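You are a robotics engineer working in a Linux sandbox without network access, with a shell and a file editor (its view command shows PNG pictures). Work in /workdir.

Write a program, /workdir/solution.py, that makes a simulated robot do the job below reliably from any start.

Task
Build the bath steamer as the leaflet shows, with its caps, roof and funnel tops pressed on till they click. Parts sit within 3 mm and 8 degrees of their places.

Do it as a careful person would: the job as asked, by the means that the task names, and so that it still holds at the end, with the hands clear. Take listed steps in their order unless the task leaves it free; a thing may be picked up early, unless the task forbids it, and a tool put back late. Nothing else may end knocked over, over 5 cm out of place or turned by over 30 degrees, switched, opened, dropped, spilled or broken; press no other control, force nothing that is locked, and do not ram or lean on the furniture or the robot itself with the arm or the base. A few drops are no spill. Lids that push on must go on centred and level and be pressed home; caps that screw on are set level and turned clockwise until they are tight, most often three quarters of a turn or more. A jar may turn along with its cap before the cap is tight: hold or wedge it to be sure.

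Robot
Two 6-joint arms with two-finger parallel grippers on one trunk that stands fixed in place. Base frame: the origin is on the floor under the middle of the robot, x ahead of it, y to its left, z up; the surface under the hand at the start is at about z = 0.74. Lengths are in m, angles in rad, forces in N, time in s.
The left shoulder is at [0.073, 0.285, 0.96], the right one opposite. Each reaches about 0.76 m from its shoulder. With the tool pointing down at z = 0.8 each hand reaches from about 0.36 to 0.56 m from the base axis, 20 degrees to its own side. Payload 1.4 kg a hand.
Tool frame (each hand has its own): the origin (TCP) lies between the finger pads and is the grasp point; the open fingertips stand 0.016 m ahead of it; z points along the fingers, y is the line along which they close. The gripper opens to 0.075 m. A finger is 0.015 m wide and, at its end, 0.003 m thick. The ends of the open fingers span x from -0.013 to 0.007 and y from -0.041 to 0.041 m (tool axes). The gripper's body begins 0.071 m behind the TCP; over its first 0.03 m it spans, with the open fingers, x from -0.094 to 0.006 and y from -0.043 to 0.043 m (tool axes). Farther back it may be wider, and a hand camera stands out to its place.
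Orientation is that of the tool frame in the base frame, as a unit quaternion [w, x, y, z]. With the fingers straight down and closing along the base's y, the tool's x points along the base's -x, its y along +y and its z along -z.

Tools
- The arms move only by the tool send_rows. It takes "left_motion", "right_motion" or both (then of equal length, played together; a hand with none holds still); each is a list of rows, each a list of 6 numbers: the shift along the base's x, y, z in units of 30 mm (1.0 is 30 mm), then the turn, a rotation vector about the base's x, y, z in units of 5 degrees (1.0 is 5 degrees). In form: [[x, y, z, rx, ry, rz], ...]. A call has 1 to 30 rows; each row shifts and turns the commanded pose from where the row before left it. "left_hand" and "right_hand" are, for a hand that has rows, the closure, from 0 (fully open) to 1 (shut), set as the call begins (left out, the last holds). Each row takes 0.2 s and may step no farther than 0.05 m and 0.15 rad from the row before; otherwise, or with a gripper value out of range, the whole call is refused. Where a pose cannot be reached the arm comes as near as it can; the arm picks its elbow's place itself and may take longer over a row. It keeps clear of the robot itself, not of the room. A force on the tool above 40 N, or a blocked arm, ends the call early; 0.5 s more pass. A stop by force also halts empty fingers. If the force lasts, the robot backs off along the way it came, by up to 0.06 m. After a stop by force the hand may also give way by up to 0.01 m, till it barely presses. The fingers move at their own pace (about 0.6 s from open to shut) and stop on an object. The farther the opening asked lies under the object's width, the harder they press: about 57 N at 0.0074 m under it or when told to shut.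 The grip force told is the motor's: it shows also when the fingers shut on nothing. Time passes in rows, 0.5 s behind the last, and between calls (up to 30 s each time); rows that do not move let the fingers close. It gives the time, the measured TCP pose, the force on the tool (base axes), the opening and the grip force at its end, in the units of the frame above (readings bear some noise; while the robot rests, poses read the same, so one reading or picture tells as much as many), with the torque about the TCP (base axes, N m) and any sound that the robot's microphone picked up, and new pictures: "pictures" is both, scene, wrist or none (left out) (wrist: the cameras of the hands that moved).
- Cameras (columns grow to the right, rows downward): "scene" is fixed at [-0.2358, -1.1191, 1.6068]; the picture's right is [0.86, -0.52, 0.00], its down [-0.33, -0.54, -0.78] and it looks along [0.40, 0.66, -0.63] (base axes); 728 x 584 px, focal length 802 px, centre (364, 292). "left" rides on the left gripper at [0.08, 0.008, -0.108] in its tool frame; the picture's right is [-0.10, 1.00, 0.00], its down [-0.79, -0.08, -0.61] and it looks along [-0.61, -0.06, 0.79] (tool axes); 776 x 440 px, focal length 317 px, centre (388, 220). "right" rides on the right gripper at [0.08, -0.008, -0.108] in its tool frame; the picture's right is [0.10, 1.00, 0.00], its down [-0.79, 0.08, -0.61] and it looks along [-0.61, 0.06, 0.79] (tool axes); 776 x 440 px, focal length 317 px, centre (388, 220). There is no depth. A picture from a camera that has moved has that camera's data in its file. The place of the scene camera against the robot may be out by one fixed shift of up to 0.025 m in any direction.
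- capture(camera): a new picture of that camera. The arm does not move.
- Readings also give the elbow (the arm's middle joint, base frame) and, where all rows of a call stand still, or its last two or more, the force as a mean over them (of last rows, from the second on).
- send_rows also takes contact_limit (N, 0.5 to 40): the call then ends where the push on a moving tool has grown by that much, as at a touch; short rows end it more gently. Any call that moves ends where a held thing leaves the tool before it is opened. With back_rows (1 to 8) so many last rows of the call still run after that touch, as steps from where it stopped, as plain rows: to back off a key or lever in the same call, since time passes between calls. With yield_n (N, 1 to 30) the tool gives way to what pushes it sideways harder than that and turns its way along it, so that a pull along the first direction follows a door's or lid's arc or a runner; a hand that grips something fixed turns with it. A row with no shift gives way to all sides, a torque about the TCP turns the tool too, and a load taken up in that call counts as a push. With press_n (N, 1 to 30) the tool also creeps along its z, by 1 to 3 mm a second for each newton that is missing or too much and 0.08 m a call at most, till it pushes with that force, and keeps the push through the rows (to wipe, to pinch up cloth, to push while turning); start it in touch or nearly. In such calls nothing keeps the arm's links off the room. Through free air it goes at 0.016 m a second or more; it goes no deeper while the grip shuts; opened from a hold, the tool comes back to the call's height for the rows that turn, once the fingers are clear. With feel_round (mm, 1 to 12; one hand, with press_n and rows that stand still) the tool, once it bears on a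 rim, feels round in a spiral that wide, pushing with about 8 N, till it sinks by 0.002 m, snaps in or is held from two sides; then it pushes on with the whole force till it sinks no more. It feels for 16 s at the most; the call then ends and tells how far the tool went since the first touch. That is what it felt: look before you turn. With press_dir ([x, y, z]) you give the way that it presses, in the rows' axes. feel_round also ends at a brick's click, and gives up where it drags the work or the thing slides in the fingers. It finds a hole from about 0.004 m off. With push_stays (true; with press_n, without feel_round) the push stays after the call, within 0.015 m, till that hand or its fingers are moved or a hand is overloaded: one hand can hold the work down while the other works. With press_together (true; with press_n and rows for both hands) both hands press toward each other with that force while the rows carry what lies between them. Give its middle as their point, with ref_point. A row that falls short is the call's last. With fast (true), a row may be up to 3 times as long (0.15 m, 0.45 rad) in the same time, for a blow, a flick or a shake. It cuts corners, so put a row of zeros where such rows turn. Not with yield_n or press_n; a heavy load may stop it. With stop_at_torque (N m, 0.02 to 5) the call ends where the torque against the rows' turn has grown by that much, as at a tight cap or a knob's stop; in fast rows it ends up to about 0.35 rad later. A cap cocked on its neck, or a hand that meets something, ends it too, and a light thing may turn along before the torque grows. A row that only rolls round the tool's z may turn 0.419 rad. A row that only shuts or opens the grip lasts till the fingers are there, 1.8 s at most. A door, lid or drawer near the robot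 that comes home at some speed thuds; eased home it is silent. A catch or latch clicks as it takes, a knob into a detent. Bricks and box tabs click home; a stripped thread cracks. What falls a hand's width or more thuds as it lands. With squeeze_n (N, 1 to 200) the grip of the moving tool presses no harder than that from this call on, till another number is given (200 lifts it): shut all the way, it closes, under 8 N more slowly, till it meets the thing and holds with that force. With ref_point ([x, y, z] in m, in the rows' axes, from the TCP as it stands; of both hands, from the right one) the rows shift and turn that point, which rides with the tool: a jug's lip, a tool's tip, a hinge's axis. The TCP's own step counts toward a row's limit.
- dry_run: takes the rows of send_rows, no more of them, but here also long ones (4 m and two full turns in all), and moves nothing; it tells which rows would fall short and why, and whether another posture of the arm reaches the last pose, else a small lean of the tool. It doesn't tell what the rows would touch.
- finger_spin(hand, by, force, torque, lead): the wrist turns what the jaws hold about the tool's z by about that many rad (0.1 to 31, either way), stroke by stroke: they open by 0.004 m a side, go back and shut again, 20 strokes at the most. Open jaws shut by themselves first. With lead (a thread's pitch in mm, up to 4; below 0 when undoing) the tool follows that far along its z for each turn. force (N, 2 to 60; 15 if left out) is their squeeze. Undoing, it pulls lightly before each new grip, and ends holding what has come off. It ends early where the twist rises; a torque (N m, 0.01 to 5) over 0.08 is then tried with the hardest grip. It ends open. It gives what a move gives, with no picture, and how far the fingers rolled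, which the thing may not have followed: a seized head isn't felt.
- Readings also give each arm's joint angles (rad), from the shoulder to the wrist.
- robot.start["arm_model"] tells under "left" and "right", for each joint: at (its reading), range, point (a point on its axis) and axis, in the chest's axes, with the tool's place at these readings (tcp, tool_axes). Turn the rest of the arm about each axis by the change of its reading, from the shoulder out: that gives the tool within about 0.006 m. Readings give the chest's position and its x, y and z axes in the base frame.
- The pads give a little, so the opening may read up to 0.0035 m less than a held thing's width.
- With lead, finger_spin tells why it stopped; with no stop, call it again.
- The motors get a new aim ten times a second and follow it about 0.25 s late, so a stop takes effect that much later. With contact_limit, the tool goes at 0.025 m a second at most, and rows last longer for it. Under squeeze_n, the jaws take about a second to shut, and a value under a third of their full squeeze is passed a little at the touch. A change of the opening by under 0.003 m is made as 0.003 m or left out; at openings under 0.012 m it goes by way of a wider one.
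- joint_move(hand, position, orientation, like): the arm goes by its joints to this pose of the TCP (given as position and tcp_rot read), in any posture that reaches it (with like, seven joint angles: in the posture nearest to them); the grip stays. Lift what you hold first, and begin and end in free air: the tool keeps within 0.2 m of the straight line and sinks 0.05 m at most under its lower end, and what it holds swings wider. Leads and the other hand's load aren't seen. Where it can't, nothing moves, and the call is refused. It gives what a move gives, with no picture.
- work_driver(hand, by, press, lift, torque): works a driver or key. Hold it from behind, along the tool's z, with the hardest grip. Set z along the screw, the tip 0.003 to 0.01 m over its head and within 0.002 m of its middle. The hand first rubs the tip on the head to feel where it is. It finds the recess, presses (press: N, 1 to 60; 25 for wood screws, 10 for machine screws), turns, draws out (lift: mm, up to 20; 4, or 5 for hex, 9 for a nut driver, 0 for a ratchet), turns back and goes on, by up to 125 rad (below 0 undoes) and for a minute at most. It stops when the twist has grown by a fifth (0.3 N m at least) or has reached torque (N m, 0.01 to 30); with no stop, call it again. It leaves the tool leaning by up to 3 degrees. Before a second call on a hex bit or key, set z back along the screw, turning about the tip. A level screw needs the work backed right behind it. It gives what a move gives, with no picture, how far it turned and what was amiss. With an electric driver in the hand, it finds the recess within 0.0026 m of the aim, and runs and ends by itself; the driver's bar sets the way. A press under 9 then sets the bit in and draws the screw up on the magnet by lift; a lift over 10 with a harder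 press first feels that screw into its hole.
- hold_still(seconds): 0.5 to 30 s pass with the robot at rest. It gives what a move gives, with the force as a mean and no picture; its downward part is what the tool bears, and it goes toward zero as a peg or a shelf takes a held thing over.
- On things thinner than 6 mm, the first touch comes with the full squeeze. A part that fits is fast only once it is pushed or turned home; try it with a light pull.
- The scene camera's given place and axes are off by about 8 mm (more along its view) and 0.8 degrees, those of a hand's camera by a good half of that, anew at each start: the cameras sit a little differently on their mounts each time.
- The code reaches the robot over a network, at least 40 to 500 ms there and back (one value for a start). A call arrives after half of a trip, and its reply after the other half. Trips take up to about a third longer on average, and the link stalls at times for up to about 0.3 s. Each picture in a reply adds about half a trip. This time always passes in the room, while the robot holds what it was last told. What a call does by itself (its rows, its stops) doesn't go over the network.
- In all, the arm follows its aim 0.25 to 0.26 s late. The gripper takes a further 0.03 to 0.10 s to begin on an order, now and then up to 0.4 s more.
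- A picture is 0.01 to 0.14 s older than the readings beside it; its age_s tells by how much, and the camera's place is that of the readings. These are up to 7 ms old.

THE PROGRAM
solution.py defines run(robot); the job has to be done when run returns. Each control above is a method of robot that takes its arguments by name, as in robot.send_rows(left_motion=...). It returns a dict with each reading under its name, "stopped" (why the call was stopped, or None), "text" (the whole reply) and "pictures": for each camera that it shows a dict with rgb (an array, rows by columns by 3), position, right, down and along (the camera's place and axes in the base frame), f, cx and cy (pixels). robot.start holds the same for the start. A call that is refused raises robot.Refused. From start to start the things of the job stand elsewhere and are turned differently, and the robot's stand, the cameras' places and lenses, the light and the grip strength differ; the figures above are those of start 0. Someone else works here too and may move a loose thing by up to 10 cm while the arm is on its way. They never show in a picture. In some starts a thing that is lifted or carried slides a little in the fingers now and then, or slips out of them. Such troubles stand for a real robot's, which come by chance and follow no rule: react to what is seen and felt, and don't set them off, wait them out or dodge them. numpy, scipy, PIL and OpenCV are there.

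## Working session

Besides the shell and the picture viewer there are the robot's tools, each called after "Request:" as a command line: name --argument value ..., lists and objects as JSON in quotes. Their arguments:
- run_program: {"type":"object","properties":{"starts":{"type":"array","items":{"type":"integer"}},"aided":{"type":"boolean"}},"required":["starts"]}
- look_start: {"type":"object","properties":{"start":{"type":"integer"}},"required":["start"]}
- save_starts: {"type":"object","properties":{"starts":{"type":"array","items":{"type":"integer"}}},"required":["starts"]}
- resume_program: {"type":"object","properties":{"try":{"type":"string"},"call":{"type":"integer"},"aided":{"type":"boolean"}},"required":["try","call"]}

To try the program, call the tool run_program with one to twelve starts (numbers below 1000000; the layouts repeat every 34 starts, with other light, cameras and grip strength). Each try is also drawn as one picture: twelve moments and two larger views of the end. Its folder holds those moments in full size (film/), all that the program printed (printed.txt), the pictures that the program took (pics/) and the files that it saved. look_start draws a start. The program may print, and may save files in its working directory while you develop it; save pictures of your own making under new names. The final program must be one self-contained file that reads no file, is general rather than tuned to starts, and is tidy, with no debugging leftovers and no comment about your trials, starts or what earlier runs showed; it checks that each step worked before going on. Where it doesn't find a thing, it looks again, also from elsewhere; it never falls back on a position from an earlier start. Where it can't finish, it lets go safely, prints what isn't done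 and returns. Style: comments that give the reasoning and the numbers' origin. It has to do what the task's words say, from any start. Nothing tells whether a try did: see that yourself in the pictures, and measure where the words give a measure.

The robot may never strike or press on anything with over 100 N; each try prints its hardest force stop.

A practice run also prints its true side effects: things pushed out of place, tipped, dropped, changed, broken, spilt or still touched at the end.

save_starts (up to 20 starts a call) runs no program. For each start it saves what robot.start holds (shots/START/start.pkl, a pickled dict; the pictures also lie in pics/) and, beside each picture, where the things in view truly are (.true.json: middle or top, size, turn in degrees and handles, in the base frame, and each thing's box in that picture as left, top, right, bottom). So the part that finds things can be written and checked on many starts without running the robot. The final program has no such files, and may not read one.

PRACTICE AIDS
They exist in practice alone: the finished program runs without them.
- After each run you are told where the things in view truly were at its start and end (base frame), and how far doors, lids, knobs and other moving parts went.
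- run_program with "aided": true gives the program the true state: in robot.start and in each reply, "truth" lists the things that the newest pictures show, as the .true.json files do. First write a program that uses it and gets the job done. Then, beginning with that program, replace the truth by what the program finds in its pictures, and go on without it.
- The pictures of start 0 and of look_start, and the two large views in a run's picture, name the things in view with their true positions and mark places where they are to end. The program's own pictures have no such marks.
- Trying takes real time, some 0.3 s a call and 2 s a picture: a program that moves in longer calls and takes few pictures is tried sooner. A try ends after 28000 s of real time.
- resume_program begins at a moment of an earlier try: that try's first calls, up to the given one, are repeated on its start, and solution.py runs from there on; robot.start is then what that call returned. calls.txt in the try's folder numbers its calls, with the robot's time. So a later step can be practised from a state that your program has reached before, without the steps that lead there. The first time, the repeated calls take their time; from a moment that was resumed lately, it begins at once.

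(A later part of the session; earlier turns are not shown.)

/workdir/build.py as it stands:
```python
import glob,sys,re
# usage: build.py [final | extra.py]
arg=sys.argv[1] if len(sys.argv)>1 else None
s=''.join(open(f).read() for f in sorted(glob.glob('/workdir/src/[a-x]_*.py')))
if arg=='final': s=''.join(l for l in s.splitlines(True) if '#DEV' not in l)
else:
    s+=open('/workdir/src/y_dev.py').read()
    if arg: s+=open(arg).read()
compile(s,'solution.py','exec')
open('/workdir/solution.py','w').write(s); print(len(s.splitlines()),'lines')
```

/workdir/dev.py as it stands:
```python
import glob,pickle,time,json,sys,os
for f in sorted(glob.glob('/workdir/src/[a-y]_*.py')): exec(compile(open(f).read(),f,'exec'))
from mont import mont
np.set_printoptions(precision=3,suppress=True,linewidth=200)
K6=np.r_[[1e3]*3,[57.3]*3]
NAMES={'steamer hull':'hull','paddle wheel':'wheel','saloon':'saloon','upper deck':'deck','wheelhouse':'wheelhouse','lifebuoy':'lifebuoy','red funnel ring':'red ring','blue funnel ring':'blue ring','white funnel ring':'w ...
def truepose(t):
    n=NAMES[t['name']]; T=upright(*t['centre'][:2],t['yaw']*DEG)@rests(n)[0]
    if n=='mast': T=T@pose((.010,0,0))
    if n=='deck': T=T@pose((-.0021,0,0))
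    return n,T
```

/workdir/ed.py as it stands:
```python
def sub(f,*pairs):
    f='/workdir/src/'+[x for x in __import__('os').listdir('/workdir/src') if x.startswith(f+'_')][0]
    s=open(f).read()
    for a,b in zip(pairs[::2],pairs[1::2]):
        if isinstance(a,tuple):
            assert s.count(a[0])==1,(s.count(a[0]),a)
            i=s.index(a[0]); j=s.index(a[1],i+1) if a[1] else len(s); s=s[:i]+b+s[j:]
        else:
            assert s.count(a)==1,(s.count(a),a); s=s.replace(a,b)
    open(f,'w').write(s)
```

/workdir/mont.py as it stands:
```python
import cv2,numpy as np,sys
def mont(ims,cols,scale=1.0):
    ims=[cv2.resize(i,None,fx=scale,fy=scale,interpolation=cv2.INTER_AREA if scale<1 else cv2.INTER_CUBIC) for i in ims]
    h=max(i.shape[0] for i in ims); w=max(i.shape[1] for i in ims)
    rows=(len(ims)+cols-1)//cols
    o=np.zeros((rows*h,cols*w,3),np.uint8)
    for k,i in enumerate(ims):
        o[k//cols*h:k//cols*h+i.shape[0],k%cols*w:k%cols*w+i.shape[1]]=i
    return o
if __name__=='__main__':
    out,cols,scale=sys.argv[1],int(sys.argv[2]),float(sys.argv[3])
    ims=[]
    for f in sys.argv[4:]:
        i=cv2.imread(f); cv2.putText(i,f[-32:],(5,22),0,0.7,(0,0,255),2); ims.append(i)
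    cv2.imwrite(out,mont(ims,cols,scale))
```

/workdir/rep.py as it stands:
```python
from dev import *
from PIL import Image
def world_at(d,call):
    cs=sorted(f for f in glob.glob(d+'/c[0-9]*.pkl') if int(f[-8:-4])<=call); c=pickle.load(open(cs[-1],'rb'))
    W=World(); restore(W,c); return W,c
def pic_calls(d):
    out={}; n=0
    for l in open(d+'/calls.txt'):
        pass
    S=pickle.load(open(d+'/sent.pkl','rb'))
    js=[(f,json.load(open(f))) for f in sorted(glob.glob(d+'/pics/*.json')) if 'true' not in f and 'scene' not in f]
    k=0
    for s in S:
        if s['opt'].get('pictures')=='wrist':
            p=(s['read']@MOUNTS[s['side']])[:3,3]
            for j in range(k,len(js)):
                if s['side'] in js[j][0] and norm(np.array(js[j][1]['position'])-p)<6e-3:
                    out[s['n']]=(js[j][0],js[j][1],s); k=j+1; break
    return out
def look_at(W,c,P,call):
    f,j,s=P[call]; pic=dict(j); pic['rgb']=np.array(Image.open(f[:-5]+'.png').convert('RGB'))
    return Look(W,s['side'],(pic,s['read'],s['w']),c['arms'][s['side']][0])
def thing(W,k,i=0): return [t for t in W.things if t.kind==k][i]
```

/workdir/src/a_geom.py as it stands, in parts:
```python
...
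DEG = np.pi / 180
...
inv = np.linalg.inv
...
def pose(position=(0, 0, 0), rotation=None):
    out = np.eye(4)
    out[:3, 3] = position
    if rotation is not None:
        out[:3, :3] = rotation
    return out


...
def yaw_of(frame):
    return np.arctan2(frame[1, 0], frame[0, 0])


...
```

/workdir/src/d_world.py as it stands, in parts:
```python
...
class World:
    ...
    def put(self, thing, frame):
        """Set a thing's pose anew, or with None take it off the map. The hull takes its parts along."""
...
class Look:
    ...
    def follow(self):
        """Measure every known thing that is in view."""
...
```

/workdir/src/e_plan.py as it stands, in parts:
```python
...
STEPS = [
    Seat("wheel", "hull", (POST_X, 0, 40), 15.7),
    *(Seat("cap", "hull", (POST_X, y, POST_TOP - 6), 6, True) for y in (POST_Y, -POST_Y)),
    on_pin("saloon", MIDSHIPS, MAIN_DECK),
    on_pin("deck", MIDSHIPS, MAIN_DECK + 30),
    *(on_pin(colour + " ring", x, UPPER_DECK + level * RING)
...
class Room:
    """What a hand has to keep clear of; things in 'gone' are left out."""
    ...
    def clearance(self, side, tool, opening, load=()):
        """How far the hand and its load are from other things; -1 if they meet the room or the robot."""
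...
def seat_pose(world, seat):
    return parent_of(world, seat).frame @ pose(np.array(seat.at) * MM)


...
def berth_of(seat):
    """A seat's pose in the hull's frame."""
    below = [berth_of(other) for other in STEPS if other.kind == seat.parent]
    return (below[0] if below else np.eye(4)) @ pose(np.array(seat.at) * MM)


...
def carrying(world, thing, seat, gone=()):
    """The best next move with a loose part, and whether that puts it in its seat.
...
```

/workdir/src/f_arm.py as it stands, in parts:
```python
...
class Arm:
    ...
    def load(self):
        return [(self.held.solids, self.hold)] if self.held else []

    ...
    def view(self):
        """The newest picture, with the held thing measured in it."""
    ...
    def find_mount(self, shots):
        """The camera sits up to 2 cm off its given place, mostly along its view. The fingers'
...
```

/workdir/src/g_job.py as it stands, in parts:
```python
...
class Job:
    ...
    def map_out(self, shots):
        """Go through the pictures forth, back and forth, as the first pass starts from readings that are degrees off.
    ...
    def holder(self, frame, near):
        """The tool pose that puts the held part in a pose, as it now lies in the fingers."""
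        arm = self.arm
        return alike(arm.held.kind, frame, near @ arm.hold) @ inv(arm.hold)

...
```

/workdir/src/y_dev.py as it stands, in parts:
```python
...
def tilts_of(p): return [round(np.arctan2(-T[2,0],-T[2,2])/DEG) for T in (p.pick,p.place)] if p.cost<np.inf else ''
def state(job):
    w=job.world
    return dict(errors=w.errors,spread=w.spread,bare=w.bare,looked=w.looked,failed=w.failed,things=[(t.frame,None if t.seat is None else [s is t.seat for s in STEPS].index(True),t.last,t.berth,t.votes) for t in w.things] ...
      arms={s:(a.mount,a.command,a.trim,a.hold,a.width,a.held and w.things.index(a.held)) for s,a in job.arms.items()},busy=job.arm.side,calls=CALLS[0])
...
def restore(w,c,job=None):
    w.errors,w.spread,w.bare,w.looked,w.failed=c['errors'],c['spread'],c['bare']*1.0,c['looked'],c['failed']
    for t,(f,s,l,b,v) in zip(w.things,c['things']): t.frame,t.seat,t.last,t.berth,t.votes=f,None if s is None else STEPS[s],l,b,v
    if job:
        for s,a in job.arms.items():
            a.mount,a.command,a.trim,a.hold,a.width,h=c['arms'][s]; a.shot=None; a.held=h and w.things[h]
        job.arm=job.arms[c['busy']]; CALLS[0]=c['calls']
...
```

```bash
cd /workdir && cat > t56.py <<'E'
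from rep import *
import dev
d='runs/040_start315'; st=pickle.load(open('shots/315/start.pkl','rb'))
class R: start=st; Refused=ValueError
dev.QUIET[0]=True
job=Job(R); W=job.world
def cam(p): return pose(p['position'],Rotation.from_matrix(np.c_[p['right'],p['down'],p['along']]).as_matrix())
given={s:inv(a.read)@cam(a.shot[0]) for s,a in job.arms.items()}
def shot(n,w):
    f=glob.glob(d+'/pics/%03d_*t.json'%n)[0]; p=json.load(open(f)); s='left' if 'left' in f else 'right'
    p['rgb']=np.array(Image.open(f[:-5]+'.png').convert('RGB')); return job.arms[s],(p,cam(p)@inv(given[s]),w)
if not os.path.exists('/tmp/w315.pkl'):
    shots=[]
    for n in (1,2):
        a,s=shot(n,.030); a.find_mount([a.shot,s]); shots+=[(a,a.shot),(a,s)]
    job.map_out(shots+[shot(n,.0749) for n in (4,6,7,9,10,12,13,15,16,18,21,22,24,25,27,28,30)])
    job.arm=job.arms['right']; pickle.dump(state(job),open('/tmp/w315.pkl','wb'))
restore(W,pickle.load(open('/tmp/w315.pkl','rb')),job)
for s in STEPS[:-1]:
    t=[t for t in W.things if t.kind==s.kind and not t.seat][0]; t.seat,t.berth=s,berth_of(s)
W.put(W.hull,W.hull.frame)
dev.QUIET[0]=False; m=thing(W,'mast'); cp=thing(W,'captain')
for n,w in ((579,.0749),(580,.0749),(582,.0749),(583,.0334),(584,.0334),(592,.0185),(593,.0185),(594,.0185)):
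    a,s=shot(n,w)
    if n==592:
        plan,_=carrying(W,cp,STEPS[-1]); print('plan',plan.cost,tilts_of(plan)); a.held,a.hold,a.width,a.opening=cp,inv(plan.grip.frame),w,w; W.put(cp,None)
    a.shot=s; a.view().follow()
    print(n,'mast yaw %.0f'%(yaw_of(inv(W.hull.frame)@m.frame)/DEG),'clear %.1f'%(1e3*Room(W).clearance('right',job.holder(seat_pose(W,STEPS[-1]),plan.place),.0205)) if n>590 else '')
E
python3 t56.py 2>&1 | cut -c1-110; cat > /tmp/e8.py <<'E'
from ed import sub
sub('c','''        return yaws[score.argmax()] * (score.max() > max(2 * score[0], score[0] + 25, 12))''',
'''        # What shows of a half hidden pennant would pass for a whole one that is turned, so all its red counts.
        now = score[0] if telling[0].mean() > 0.6 else (red * area * telling)[0].sum()
        return yaws[score.argmax()] * (score.max() > max(2 * now, now + 25, 12))''')
E
PYTHONPATH=/workdir python3 /tmp/e8.py; echo AFTER; python3 t56.py 2>&1 | cut -c1-110
```

```text
579 mast yaw 4 
580 mast yaw 4 
582 mast yaw 3 
583 mast yaw 3 
584 mast yaw 3 
plan 2.8869130510239325 [34, 34]
  hold 0.64 [ 0.55   0.034 -0.085 -0.108 -0.142  0.058] 
TURNED 40.00
592 mast yaw 30 clear -0.5
  hold 0.44 [-0.055 -0.069 -0.334 -0.062 -0.3    0.046] 
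shifted funnel top [-5.214 -1.731 -0.299  0.076  0.136 -0.774]
593 mast yaw 30 clear -0.5
  hold 0.56 [ 0.036  0.004  0.014 -0.006 -0.098  0.006] 
594 mast yaw 29 clear -0.2
AFTER
579 mast yaw 4 
580 mast yaw 4 
582 mast yaw 3 
583 mast yaw 3 
584 mast yaw 3 
plan 2.8869130510239325 [34, 34]
  hold 0.64 [ 0.55   0.034 -0.085 -0.108 -0.142  0.058] 
592 mast yaw 4 clear 4.1
  hold 0.44 [-0.055 -0.069 -0.334 -0.062 -0.3    0.046] 
shifted funnel top [-5.115 -1.661 -0.296  0.091  0.151 -1.505]
593 mast yaw 4 clear 4.1
  hold 0.56 [ 0.036  0.004 -0.004  0.034 -0.096 -0.02 ] 
594 mast yaw 4 clear 4.1
```

```bash
cd /workdir && python3 build.py final && awk 'length>120' solution.py | wc -l && md5sum solution.py final_v1.py && diff final_v1.py solution.py; wc -l solution.py; python3 -c "import ast;ast.parse(open('solution.py').read())"
```

```text
2128 lines
0
c5c9d11808b63f823119ccaf2d7c0015  solution.py
3bddc45d1ab684ecf3347f6e1deefbd3  final_v1.py
508c508,510
<         return yaws[score.argmax()] * (score.max() > max(2 * score[0], score[0] + 25, 12))
---
>         # What shows of a half hidden pennant would pass for a whole one that is turned, so all its red counts.
>         now = score[0] if telling[0].mean() > 0.6 else (red * area * telling)[0].sum()
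>         return yaws[score.argmax()] * (score.max() > max(2 * now, now + 25, 12))
2128 solution.py
```

Request:
run_program --starts '[323,324,325,326,327,328,329,330,331,332,333,349]'

```text
start 323: the program ran to its end; ended at 1193 s after 573 calls; force stops 0; side effects: none; picture: runs/042_start323/film.png
truly, at the start (base frame, m): steamer hull middle [0.402, -0.071, 0.806], turned -89.0 degrees; paddle wheel middle [0.421, 0.228, 0.766], turned 38.0 degrees; saloon middle [0.57, 0.153, 0.755], turned -115.0 degrees; upper deck middle [0.244, 0.055, 0.753], turned -94.0 degrees; wheelhouse middle [0.293, -0.164, 0.757], turned -93.0 degrees; lifebuoy middle [0.44, -0.313, 0.745], turned 101.0 degrees; red funnel ring middle [0.195, -0.441, 0.748], turned 130.0 degrees; blue funnel ring middle [0.225, -0.175, 0.748], turned 94.0 degrees; white funnel ring middle [0.501, -0.072, 0.748], turned 64.0 degrees; white funnel ring middle [0.511, -0.483, 0.748], turned -116.0 degrees; blue funnel ring middle [0.308, -0.563, 0.748], turned -33.0 degrees; red funnel ring middle [0.368, -0.3, 0.748], turned -97.0 degrees; toy captain middle [0.225, -0.119, 0.763], turned -25.0 degrees; toy sailor middle [0.375, -0.552, 0.763], turned -17.0 degrees; mast middle [0.387, -0.417, 0.788], turned -156.0 degrees; bearing cap middle [0.299, 0.267, 0.746], turned -19.0 degrees
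truly, at the end (base frame, m): steamer hull middle [0.402, -0.071, 0.806], turned -90.0 degrees; saloon middle [0.402, -0.042, 0.791], turned -89.0 degrees; upper deck middle [0.402, -0.046, 0.819], turned -90.0 degrees; wheelhouse middle [0.403, -0.109, 0.832], turned -90.0 degrees; red funnel ring middle [0.402, -0.068, 0.855], turned 50.0 degrees; white funnel ring middle [0.402, -0.067, 0.839], turned 18.0 degrees; blue funnel ring middle [0.402, -0.067, 0.823], turned 140.0 degrees; toy captain middle [0.38, -0.163, 0.799], turned -43.0 degrees; toy sailor middle [0.425, -0.162, 0.799], turned -94.0 degrees; mast middle [0.402, -0.194, 0.824], turned -89.0 degrees; wheelhouse roof middle [0.403, -0.109, 0.851], turned 124.0 degrees; funnel top middle [0.402, -0.068, 0.872], turned -101.0 degrees
Setback: the wheelhouse isn't where it was.
Setback: the captain slipped out of the fingers.
Setback: the captain isn't where it was.

start 324: the program ran to its end; ended at 965 s after 523 calls; force stops 0; side effects: none; picture: runs/042_start324/film.png
truly, at the start (base frame, m): steamer hull middle [0.456, -0.143, 0.806], turned -88.0 degrees; paddle wheel middle [0.341, 0.165, 0.766], turned 168.0 degrees; saloon middle [0.481, 0.14, 0.755], turned 96.0 degrees; upper deck middle [0.502, 0.323, 0.753], turned 11.0 degrees; wheelhouse middle [0.573, -0.15, 0.757], turned -174.0 degrees; lifebuoy middle [0.31, -0.024, 0.745], turned -86.0 degrees; red funnel ring middle [0.368, -0.471, 0.748], turned 164.0 degrees; blue funnel ring middle [0.618, -0.218, 0.748], turned -39.0 degrees; white funnel ring middle [0.6, -0.319, 0.748], turned -169.0 degrees; white funnel ring middle [0.599, -0.526, 0.748], turned 150.0 degrees; blue funnel ring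 middle [0.476, -0.377, 0.748], turned -125.0 degrees; red funnel ring middle [0.464, -0.492, 0.748], turned 122.0 degrees; toy captain middle [0.363, -0.036, 0.763], turned -119.0 degrees; toy sailor middle [0.412, -0.433, 0.763], turned -91.0 degrees; mast middle [0.259, -0.395, 0.788], turned 68.0 degrees; bearing cap middle [0.41, 0.235, 0.746], turned -87.0 degrees
truly, at the end (base frame, m): steamer hull middle [0.454, -0.144, 0.806], turned -90.0 degrees; paddle wheel middle [0.456, 0.007, 0.78], turned 90.0 degrees; saloon middle [0.455, -0.116, 0.791], turned 90.0 degrees; upper deck middle [0.455, -0.119, 0.819], turned -90.0 degrees; wheelhouse middle [0.454, -0.182, 0.832], turned -98.0 degrees; lifebuoy middle [0.455, -0.052, 0.82], turned -69.0 degrees; red funnel ring middle [0.455, -0.09, 0.823], turned -50.0 degrees; blue funnel ring middle [0.455, -0.09, 0.855], turned -64.0 degrees; white funnel ring middle [0.455, -0.09, 0.839], turned -176.0 degrees; white funnel ring middle [0.454, -0.14, 0.839], turned 131.0 degrees; blue funnel ring middle [0.454, -0.141, 0.823], turned 19.0 degrees; red funnel ring middle [0.454, -0.14, 0.855], turned 78.0 degrees; toy captain middle [0.431, -0.235, 0.799], turned 132.0 degrees; toy sailor middle [0.478, -0.236, 0.799], turned -151.0 degrees; mast middle [0.455, -0.267, 0.824], turned -89.0 degrees; bearing cap middle [0.493, 0.007, 0.792], turned 8.0 degrees

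start 325: the program ran to its end; ended at 1089 s after 607 calls; force stops 0; side effects: none; picture: runs/042_start325/film.png
truly, at the start (base frame, m): steamer hull middle [0.503, -0.108, 0.806], turned -90.0 degrees; paddle wheel middle [0.725, 0.226, 0.766], turned -147.0 degrees; saloon middle [0.654, 0.038, 0.755], turned 76.0 degrees; upper deck middle [0.403, 0.271, 0.753], turned -90.0 degrees; wheelhouse middle [0.527, 0.172, 0.757], turned 101.0 degrees; lifebuoy middle [0.328, -0.132, 0.745], turned -69.0 degrees; red funnel ring middle [0.527, -0.413, 0.748], turned -115.0 degrees; blue funnel ring middle [0.669, -0.193, 0.748], turned -63.0 degrees; white funnel ring middle [0.318, -0.28, 0.748], turned -33.0 degrees; white funnel ring middle [0.665, -0.269, 0.748], turned -86.0 degrees; blue funnel ring middle [0.37, -0.201, 0.748], turned -41.0 degrees; red funnel ring middle [0.617, -0.086, 0.748], turned -157.0 degrees; toy captain middle [0.398, -0.407, 0.763], turned 102.0 degrees; toy sailor middle [0.374, 0.048, 0.763], turned -138.0 degrees; mast middle [0.58, -0.406, 0.788], turned -180.0 degrees; bearing cap middle [0.583, 0.257, 0.746], turned -119.0 degrees
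truly, at the end (base frame, m): steamer hull middle [0.495, -0.115, 0.806], turned -96.0 degrees; paddle wheel middle [0.515, 0.04, 0.781], turned 91.0 degrees; saloon middle [0.499, -0.087, 0.791], turned 84.0 degrees; upper deck middle [0.498, -0.09, 0.819], turned -96.0 degrees; wheelhouse middle [0.492, -0.153, 0.832], turned -33.0 degrees; lifebuoy middle [0.505, -0.024, 0.82], turned -10.0 degrees; red funnel ring middle [0.502, -0.063, 0.823], turned -62.0 degrees; blue funnel ring middle [0.501, -0.063, 0.855], turned -33.0 degrees; white funnel ring middle [0.501, -0.063, 0.839], turned -75.0 degrees; white funnel ring middle [0.496, -0.112, 0.839], turned -36.0 degrees; red funnel ring middle [0.495, -0.112, 0.855], turned 135.0 degrees; toy captain middle [0.462, -0.204, 0.799], turned 141.0 degrees; toy sailor middle [0.508, -0.209, 0.799], turned -109.0 degrees; mast middle [0.482, -0.238, 0.824], turned -96.0 degrees; bearing cap middle [0.55, 0.03, 0.792], turned -78.0 degrees; bearing cap middle [0.474, 0.039, 0.792], turned -73.0 degrees
Setback: the blue ring slipped out of the fingers.

start 326: the program ran to its end; ended at 1012 s after 508 calls; force stops 0; side effects: none; picture: runs/042_start326/film.png
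truly, at the start (base frame, m): steamer hull middle [0.503, -0.158, 0.806], turned -90.0 degrees; paddle wheel middle [0.651, 0.106, 0.766], turned -1.0 degrees; saloon middle [0.646, 0.258, 0.755], turned 59.0 degrees; upper deck middle [0.382, 0.178, 0.753], turned -124.0 degrees; wheelhouse middle [0.348, -0.175, 0.757], turned 57.0 degrees; lifebuoy middle [0.396, -0.325, 0.745], turned -54.0 degrees; red funnel ring middle [0.342, -0.477, 0.748], turned 69.0 degrees; blue funnel ring middle [0.43, -0.579, 0.748], turned -156.0 degrees; white funnel ring middle [0.355, -0.589, 0.748], turned 74.0 degrees; white funnel ring middle [0.479, -0.418, 0.748], turned 37.0 degrees; blue funnel ring middle [0.376, -0.115, 0.748], turned -46.0 degrees; red funnel ring middle [0.607, -0.299, 0.748], turned -109.0 degrees; toy captain middle [0.634, -0.254, 0.763], turned -61.0 degrees; toy sailor middle [0.549, -0.388, 0.763], turned 131.0 degrees; mast middle [0.454, -0.524, 0.788], turned 34.0 degrees; bearing cap middle [0.317, -0.074, 0.746], turned -78.0 degrees
truly, at the end (base frame, m): steamer hull middle [0.497, -0.155, 0.806], turned -95.0 degrees; paddle wheel middle [0.51, -0.005, 0.78], turned -95.0 degrees; saloon middle [0.5, -0.128, 0.791], turned -94.0 degrees; upper deck middle [0.5, -0.13, 0.819], turned -94.0 degrees; wheelhouse middle [0.496, -0.193, 0.832], turned -147.0 degrees; lifebuoy middle [0.505, -0.064, 0.82], turned 19.0 degrees; red funnel ring middle [0.502, -0.103, 0.823], turned -130.0 degrees; blue funnel ring middle [0.502, -0.103, 0.855], turned 95.0 degrees; white funnel ring middle [0.498, -0.152, 0.839], turned 8.0 degrees; white funnel ring middle [0.502, -0.102, 0.839], turned 148.0 degrees; blue funnel ring middle [0.498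, -0.152, 0.823], turned 34.0 degrees; red funnel ring middle [0.498, -0.152, 0.855], turned 163.0 degrees; toy captain middle [0.467, -0.245, 0.799], turned -121.0 degrees; toy sailor middle [0.513, -0.248, 0.799], turned -102.0 degrees; mast middle [0.487, -0.277, 0.824], turned -95.0 degrees; bearing cap middle [0.472, -0.001, 0.792], turned -111.0 degrees

start 327: the program ran to its end; ended at 1224 s after 628 calls; force stops 0; side effects: none; picture: runs/042_start327/film.png
truly, at the start (base frame, m): steamer hull middle [0.476, -0.102, 0.806], turned -107.0 degrees; paddle wheel middle [0.607, 0.264, 0.766], turned 15.0 degrees; saloon middle [0.732, 0.291, 0.755], turned -101.0 degrees; upper deck middle [0.652, 0.042, 0.753], turned 98.0 degrees; wheelhouse middle [0.347, 0.401, 0.757], turned 72.0 degrees; lifebuoy middle [0.37, 0.106, 0.745], turned 160.0 degrees; red funnel ring middle [0.589, -0.319, 0.748], turned 171.0 degrees; blue funnel ring middle [0.33, -0.228, 0.748], turned 74.0 degrees; white funnel ring middle [0.403, -0.396, 0.748], turned 40.0 degrees; white funnel ring middle [0.43, -0.491, 0.748], turned -62.0 degrees; blue funnel ring middle [0.672, -0.098, 0.748], turned -158.0 degrees; red funnel ring middle [0.648, -0.191, 0.748], turned -79.0 degrees; toy captain middle [0.604, -0.165, 0.763], turned -6.0 degrees; toy sailor middle [0.48, -0.303, 0.763], turned -61.0 degrees; mast middle [0.342, -0.152, 0.788], turned 101.0 degrees; bearing cap middle [0.52, 0.296, 0.746], turned -162.0 degrees
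truly, at the end (base frame, m): steamer hull middle [0.475, -0.099, 0.806], turned -109.0 degrees; paddle wheel middle [0.525, 0.043, 0.78], turned 70.0 degrees; saloon middle [0.485, -0.072, 0.791], turned -110.0 degrees; upper deck middle [0.483, -0.075, 0.819], turned -110.0 degrees; wheelhouse middle [0.462, -0.135, 0.832], turned -118.0 degrees; lifebuoy middle [0.506, -0.012, 0.82], turned -150.0 degrees; red funnel ring middle [0.492, -0.049, 0.823], turned -161.0 degrees; blue funnel ring middle [0.475, -0.096, 0.823], turned -8.0 degrees; white funnel ring middle [0.492, -0.049, 0.839], turned -177.0 degrees; white funnel ring middle [0.476, -0.096, 0.839], turned -68.0 degrees; blue funnel ring middle [0.492, -0.049, 0.855], turned -147.0 degrees; red funnel ring middle [0.476, -0.096, 0.855], turned -118.0 degrees; toy captain middle [0.422, -0.178, 0.799], turned -77.0 degrees; toy sailor middle [0.466, -0.194, 0.799], turned 39.0 degrees; mast middle [0.433, -0.215, 0.824], turned -109.0 degrees; bearing cap middle [0.489, 0.056, 0.792], turned -91.0 degrees

start 328: the program ran to its end; ended at 1039 s after 569 calls; force stops 0; side effects: none; picture: runs/042_start328/film.png
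truly, at the start (base frame, m): steamer hull middle [0.469, 0.015, 0.806], turned -82.0 degrees; paddle wheel middle [0.308, 0.244, 0.766], turned -161.0 degrees; saloon middle [0.31, -0.017, 0.755], turned -101.0 degrees; upper deck middle [0.333, 0.446, 0.753], turned 136.0 degrees; wheelhouse middle [0.334, 0.145, 0.757], turned 87.0 degrees; lifebuoy middle [0.4, -0.346, 0.745], turned -53.0 degrees; red funnel ring middle [0.273, -0.186, 0.748], turned 0.0 degrees; blue funnel ring middle [0.299, -0.139, 0.748], turned 118.0 degrees; white funnel ring middle [0.531, -0.47, 0.748], turned -136.0 degrees; white funnel ring middle [0.339, -0.462, 0.748], turned -170.0 degrees; blue funnel ring middle [0.323, -0.532, 0.748], turned -126.0 degrees; red funnel ring middle [0.599, -0.085, 0.748], turned -168.0 degrees; toy captain middle [0.522, -0.284, 0.763], turned 7.0 degrees; toy sailor middle [0.453, -0.246, 0.763], turned -54.0 degrees; mast middle [0.588, -0.277, 0.788], turned -97.0 degrees; bearing cap middle [0.421, 0.269, 0.746], turned -116.0 degrees
truly, at the end (base frame, m): steamer hull middle [0.469, 0.015, 0.806], turned -82.0 degrees; paddle wheel middle [0.45, 0.164, 0.78], turned 98.0 degrees; saloon middle [0.465, 0.043, 0.791], turned -83.0 degrees; upper deck middle [0.467, 0.04, 0.819], turned -83.0 degrees; wheelhouse middle [0.474, -0.023, 0.832], turned 159.0 degrees; lifebuoy middle [0.459, 0.105, 0.82], turned -64.0 degrees; red funnel ring middle [0.463, 0.068, 0.823], turned 78.0 degrees; blue funnel ring middle [0.469, 0.018, 0.823], turned -137.0 degrees; white funnel ring middle [0.469, 0.019, 0.839], turned 46.0 degrees; white funnel ring middle [0.463, 0.068, 0.839], turned 172.0 degrees; blue funnel ring middle [0.463, 0.068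, 0.855], turned 11.0 degrees; red funnel ring middle [0.469, 0.019, 0.855], turned -150.0 degrees; toy captain middle [0.459, -0.08, 0.799], turned 41.0 degrees; toy sailor middle [0.505, -0.072, 0.799], turned 50.0 degrees; mast middle [0.486, -0.107, 0.824], turned -82.0 degrees; bearing cap middle [0.487, 0.17, 0.792], turned -93.0 degrees
Setback: the cap isn't where it was.

start 329: the program ran to its end; ended at 1262 s after 636 calls; force stops 0; side effects: none; picture: runs/042_start329/film.png
truly, at the start (base frame, m): steamer hull middle [0.614, -0.051, 0.806], turned -69.0 degrees; paddle wheel middle [0.555, 0.263, 0.766], turned -162.0 degrees; saloon middle [0.655, 0.225, 0.755], turned -89.0 degrees; upper deck middle [0.438, 0.297, 0.753], turned -81.0 degrees; wheelhouse middle [0.38, 0.117, 0.757], turned -122.0 degrees; lifebuoy middle [0.453, -0.332, 0.745], turned 34.0 degrees; red funnel ring middle [0.467, -0.041, 0.748], turned -165.0 degrees; blue funnel ring middle [0.484, -0.263, 0.748], turned -93.0 degrees; white funnel ring middle [0.556, -0.38, 0.748], turned 141.0 degrees; white funnel ring middle [0.371, -0.095, 0.748], turned 46.0 degrees; blue funnel ring middle [0.527, -0.558, 0.748], turned 102.0 degrees; red funnel ring middle [0.537, -0.447, 0.748], turned -131.0 degrees; toy captain middle [0.436, -0.27, 0.763], turned 48.0 degrees; toy sailor middle [0.666, -0.299, 0.763], turned -153.0 degrees; mast middle [0.765, -0.331, 0.788], turned -104.0 degrees; bearing cap middle [0.712, 0.339, 0.746], turned -56.0 degrees
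truly, at the end (base frame, m): steamer hull middle [0.479, -0.107, 0.806], turned -73.0 degrees; paddle wheel middle [0.435, 0.038, 0.78], turned 107.0 degrees; saloon middle [0.47, -0.08, 0.791], turned -72.0 degrees; upper deck middle [0.471, -0.083, 0.819], turned -72.0 degrees; wheelhouse middle [0.491, -0.143, 0.832], turned 175.0 degrees; lifebuoy middle [0.45, -0.019, 0.82], turned 69.0 degrees; red funnel ring middle [0.463, -0.056, 0.823], turned 163.0 degrees; blue funnel ring middle [0.478, -0.104, 0.823], turned -2.0 degrees; white funnel ring middle [0.478, -0.104, 0.839], turned -108.0 degrees; white funnel ring middle [0.463, -0.056, 0.839], turned -21.0 degrees; blue funnel ring middle [0.462, -0.056, 0.855], turned -132.0 degrees; red funnel ring middle [0.478, -0.104, 0.855], turned -168.0 degrees; toy captain middle [0.484, -0.202, 0.799], turned 115.0 degrees; toy sailor middle [0.528, -0.187, 0.799], turned -101.0 degrees; mast middle [0.516, -0.225, 0.824], turned -73.0 degrees; bearing cap middle [0.397, 0.026, 0.792], turned -33.0 degrees

start 330: the program ran to its end; ended at 1201 s after 578 calls; force stops 0; side effects: none; picture: runs/042_start330/film.png
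truly, at the start (base frame, m): steamer hull middle [0.503, -0.158, 0.806], turned -90.0 degrees; paddle wheel middle [0.4, 0.275, 0.766], turned 13.0 degrees; saloon middle [0.634, 0.043, 0.755], turned -58.0 degrees; upper deck middle [0.371, 0.115, 0.753], turned 94.0 degrees; wheelhouse middle [0.408, -0.073, 0.757], turned 140.0 degrees; lifebuoy middle [0.407, -0.246, 0.745], turned 59.0 degrees; red funnel ring middle [0.514, -0.449, 0.748], turned 13.0 degrees; blue funnel ring middle [0.629, -0.305, 0.748], turned 177.0 degrees; white funnel ring middle [0.589, -0.192, 0.748], turned -27.0 degrees; white funnel ring middle [0.606, -0.395, 0.748], turned 40.0 degrees; blue funnel ring middle [0.408, -0.135, 0.748], turned -114.0 degrees; red funnel ring middle [0.671, -0.369, 0.748], turned 171.0 degrees; toy captain middle [0.44, -0.498, 0.763], turned 53.0 degrees; toy sailor middle [0.391, -0.338, 0.763], turned -154.0 degrees; mast middle [0.332, -0.266, 0.788], turned -83.0 degrees; bearing cap middle [0.592, 0.219, 0.746], turned 71.0 degrees
truly, at the end (base frame, m): steamer hull middle [0.499, -0.156, 0.806], turned -93.0 degrees; paddle wheel middle [0.508, -0.006, 0.78], turned -93.0 degrees; saloon middle [0.501, -0.128, 0.791], turned 87.0 degrees; upper deck middle [0.501, -0.131, 0.819], turned -93.0 degrees; wheelhouse middle [0.497, -0.195, 0.832], turned -113.0 degrees; white funnel ring middle [0.5, -0.153, 0.839], turned 66.0 degrees; blue funnel ring middle [0.5, -0.153, 0.823], turned 174.0 degrees; red funnel ring middle [0.5, -0.153, 0.855], turned 173.0 degrees; mast middle [0.494, -0.279, 0.824], turned -93.0 degrees; bearing cap middle [0.469, -0.003, 0.792], turned 85.0 degrees; wheelhouse roof middle [0.497, -0.195, 0.851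], turned -31.0 degrees; funnel top middle [0.5, -0.153, 0.872], turned 5.0 degrees
Setback: the saloon isn't where it was.
Setback: the wheelhouse slipped out of the fingers.

start 331: the program ran to its end; ended at 1284 s after 580 calls; force stops 0; side effects: none; picture: runs/042_start331/film.png
truly, at the start (base frame, m): steamer hull middle [0.47, -0.156, 0.806], turned 92.0 degrees; paddle wheel middle [0.577, 0.363, 0.766], turned -77.0 degrees; saloon middle [0.589, 0.138, 0.755], turned -67.0 degrees; upper deck middle [0.463, 0.229, 0.753], turned -96.0 degrees; wheelhouse middle [0.442, 0.051, 0.757], turned 134.0 degrees; lifebuoy middle [0.405, -0.48, 0.745], turned -39.0 degrees; red funnel ring middle [0.375, -0.404, 0.748], turned 158.0 degrees; blue funnel ring middle [0.581, -0.324, 0.748], turned -40.0 degrees; white funnel ring middle [0.688, -0.389, 0.748], turned -138.0 degrees; white funnel ring middle [0.652, -0.437, 0.748], turned -98.0 degrees; blue funnel ring middle [0.341, -0.151, 0.748], turned 33.0 degrees; red funnel ring middle [0.457, -0.366, 0.748], turned -6.0 degrees; toy captain middle [0.606, -0.271, 0.763], turned -37.0 degrees; toy sailor middle [0.377, -0.204, 0.763], turned -42.0 degrees; mast middle [0.523, -0.481, 0.788], turned -117.0 degrees; bearing cap middle [0.382, 0.171, 0.746], turned -101.0 degrees
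truly, at the end (base frame, m): steamer hull middle [0.459, -0.16, 0.806], turned 97.0 degrees; paddle wheel middle [0.479, -0.31, 0.78], turned -83.0 degrees; saloon middle [0.462, -0.188, 0.791], turned -83.0 degrees; upper deck middle [0.462, -0.186, 0.819], turned 97.0 degrees; wheelhouse middle [0.455, -0.123, 0.832], turned 114.0 degrees; bearing cap middle [0.516, -0.305, 0.792], turned -169.0 degrees; bearing cap middle [0.441, -0.315, 0.792], turned 52.0 degrees; funnel top middle [0.466, -0.213, 0.872], turned -177.0 degrees

start 332: the program ran to its end; ended at 1328 s after 695 calls; force stops 0; side effects: none; picture: runs/042_start332/film.png
truly, at the start (base frame, m): steamer hull middle [0.578, -0.116, 0.806], turned 47.0 degrees; paddle wheel middle [0.584, 0.149, 0.766], turned 141.0 degrees; saloon middle [0.644, 0.328, 0.755], turned 128.0 degrees; upper deck middle [0.435, 0.203, 0.753], turned -94.0 degrees; wheelhouse middle [0.378, -0.1, 0.757], turned -62.0 degrees; lifebuoy middle [0.354, 0.134, 0.745], turned 170.0 degrees; red funnel ring middle [0.438, -0.407, 0.748], turned -121.0 degrees; blue funnel ring middle [0.622, -0.472, 0.748], turned 17.0 degrees; white funnel ring middle [0.584, -0.412, 0.748], turned -45.0 degrees; white funnel ring middle [0.755, -0.392, 0.748], turned -123.0 degrees; blue funnel ring middle [0.361, -0.184, 0.748], turned 150.0 degrees; red funnel ring middle [0.368, -0.374, 0.748], turned -114.0 degrees; toy captain middle [0.526, -0.471, 0.763], turned -87.0 degrees; toy sailor middle [0.575, -0.315, 0.763], turned -162.0 degrees; mast middle [0.463, -0.333, 0.788], turned 135.0 degrees; bearing cap middle [0.526, 0.33, 0.746], turned -146.0 degrees
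truly, at the end (base frame, m): steamer hull middle [0.435, -0.026, 0.806], turned 77.0 degrees; paddle wheel middle [0.403, -0.174, 0.78], turned 78.0 degrees; saloon middle [0.429, -0.054, 0.791], turned -102.0 degrees; upper deck middle [0.43, -0.05, 0.819], turned 78.0 degrees; wheelhouse middle [0.443, 0.012, 0.832], turned -2.0 degrees; lifebuoy middle [0.417, -0.115, 0.82], turned -136.0 degrees; red funnel ring middle [0.424, -0.078, 0.823], turned -134.0 degrees; blue funnel ring middle [0.424, -0.078, 0.855], turned 18.0 degrees; white funnel ring middle [0.424, -0.079, 0.839], turned 33.0 degrees; white funnel ring middle [0.434, -0.03, 0.839], turned -94.0 degrees; blue funnel ring middle [0.434, -0.03, 0.823], turned -91.0 degrees; red funnel ring middle [0.434, -0.029, 0.855], turned 14.0 degrees; toy captain middle [0.478, 0.059, 0.799], turned 77.0 degrees; toy sailor middle [0.433, 0.068, 0.799], turned -112.0 degrees; mast middle [0.463, 0.094, 0.824], turned 78.0 degrees; bearing cap middle [0.365, -0.165, 0.792], turned -106.0 degrees
Setback: the wheel slipped out of the fingers.
Setback: the deck isn't where it was.

start 333: the program ran to its end; ended at 1119 s after 554 calls; force stops 0; side effects: none; picture: runs/042_start333/film.png
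truly, at the start (base frame, m): steamer hull middle [0.426, -0.25, 0.806], turned -92.0 degrees; paddle wheel middle [0.43, 0.014, 0.766], turned -82.0 degrees; saloon middle [0.57, 0.161, 0.755], turned -64.0 degrees; upper deck middle [0.288, -0.103, 0.753], turned 111.0 degrees; wheelhouse middle [0.287, 0.113, 0.757], turned -84.0 degrees; lifebuoy middle [0.642, -0.198, 0.745], turned 125.0 degrees; red funnel ring middle [0.492, -0.553, 0.748], turned -137.0 degrees; blue funnel ring middle [0.281, -0.334, 0.748], turned 113.0 degrees; white funnel ring middle [0.515, -0.197, 0.748], turned 43.0 degrees; white funnel ring middle [0.397, -0.474, 0.748], turned -119.0 degrees; blue funnel ring middle [0.48, -0.464, 0.748], turned 141.0 degrees; red funnel ring middle [0.327, -0.572, 0.748], turned -151.0 degrees; toy captain middle [0.343, -0.479, 0.763], turned -2.0 degrees; toy sailor middle [0.332, -0.256, 0.763], turned 142.0 degrees; mast middle [0.435, -0.576, 0.788], turned 133.0 degrees; bearing cap middle [0.311, 0.029, 0.746], turned -49.0 degrees
truly, at the end (base frame, m): steamer hull middle [0.426, -0.25, 0.806], turned -93.0 degrees; paddle wheel middle [0.434, -0.099, 0.78], turned -92.0 degrees; saloon middle [0.427, -0.222, 0.791], turned 87.0 degrees; upper deck middle [0.428, -0.225, 0.819], turned -93.0 degrees; wheelhouse middle [0.425, -0.288, 0.832], turned 36.0 degrees; lifebuoy middle [0.431, -0.158, 0.82], turned -176.0 degrees; red funnel ring middle [0.426, -0.247, 0.855], turned -88.0 degrees; white funnel ring middle [0.427, -0.247, 0.839], turned 43.0 degrees; white funnel ring middle [0.429, -0.197, 0.839], turned 150.0 degrees; blue funnel ring middle [0.429, -0.197, 0.855], turned -14.0 degrees; toy captain middle [0.4,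 -0.342, 0.799], turned -58.0 degrees; toy sailor middle [0.445, -0.343, 0.799], turned -107.0 degrees; mast middle [0.421, -0.373, 0.824], turned -92.0 degrees; bearing cap middle [0.471, -0.101, 0.792], turned 165.0 degrees; bearing cap middle [0.395, -0.098, 0.792], turned 173.0 degrees; wheelhouse roof middle [0.425, -0.288, 0.851], turned 9.0 degrees
Setback: the cap isn't where it was.
Setback: the saloon slipped out of the fingers.
Setback: the saloon isn't where it was.

start 349: the program ran to its end; ended at 1148 s after 568 calls; force stops 0; side effects: none; picture: runs/042_start349/film.png
truly, at the start (base frame, m): steamer hull middle [0.397, -0.253, 0.806], turned -91.0 degrees; paddle wheel middle [0.296, 0.057, 0.766], turned -176.0 degrees; saloon middle [0.492, 0.062, 0.755], turned -43.0 degrees; upper deck middle [0.331, 0.244, 0.753], turned -76.0 degrees; wheelhouse middle [0.249, -0.399, 0.757], turned -35.0 degrees; lifebuoy middle [0.311, -0.205, 0.745], turned -89.0 degrees; red funnel ring middle [0.399, -0.564, 0.748], turned -178.0 degrees; blue funnel ring middle [0.317, -0.535, 0.748], turned 161.0 degrees; white funnel ring middle [0.209, -0.54, 0.748], turned -137.0 degrees; white funnel ring middle [0.405, -0.517, 0.748], turned 69.0 degrees; blue funnel ring middle [0.507, -0.196, 0.748], turned -68.0 degrees; red funnel ring middle [0.57, -0.465, 0.748], turned -118.0 degrees; toy captain middle [0.22, -0.643, 0.763], turned 83.0 degrees; toy sailor middle [0.292, -0.153, 0.763], turned 106.0 degrees; mast middle [0.323, -0.464, 0.788], turned 77.0 degrees; bearing cap middle [0.225, 0.132, 0.746], turned 45.0 degrees
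truly, at the end (base frame, m): steamer hull middle [0.399, -0.252, 0.806], turned -91.0 degrees; paddle wheel middle [0.402, -0.101, 0.78], turned -91.0 degrees; saloon middle [0.4, -0.223, 0.791], turned 89.0 degrees; upper deck middle [0.399, -0.227, 0.819], turned -91.0 degrees; wheelhouse middle [0.398, -0.29, 0.832], turned 179.0 degrees; lifebuoy middle [0.401, -0.16, 0.82], turned 103.0 degrees; blue funnel ring middle [0.399, -0.199, 0.855], turned -121.0 degrees; white funnel ring middle [0.4, -0.199, 0.839], turned -164.0 degrees; blue funnel ring middle [0.399, -0.248, 0.823], turned -27.0 degrees; red funnel ring middle [0.399, -0.249, 0.855], turned -110.0 degrees; toy captain middle [0.374, -0.344, 0.799], turned 120.0 degrees; toy sailor middle [0.419, -0.344, 0.799], turned 2.0 degrees; mast middle [0.396, -0.376, 0.824], turned -90.0 degrees; bearing cap middle [0.364, -0.1, 0.792], turned -40.0 degrees; wheelhouse roof middle [0.398, -0.29, 0.851], turned 85.0 degrees; funnel top middle [0.399, -0.249, 0.872], turned -170.0 degrees
```

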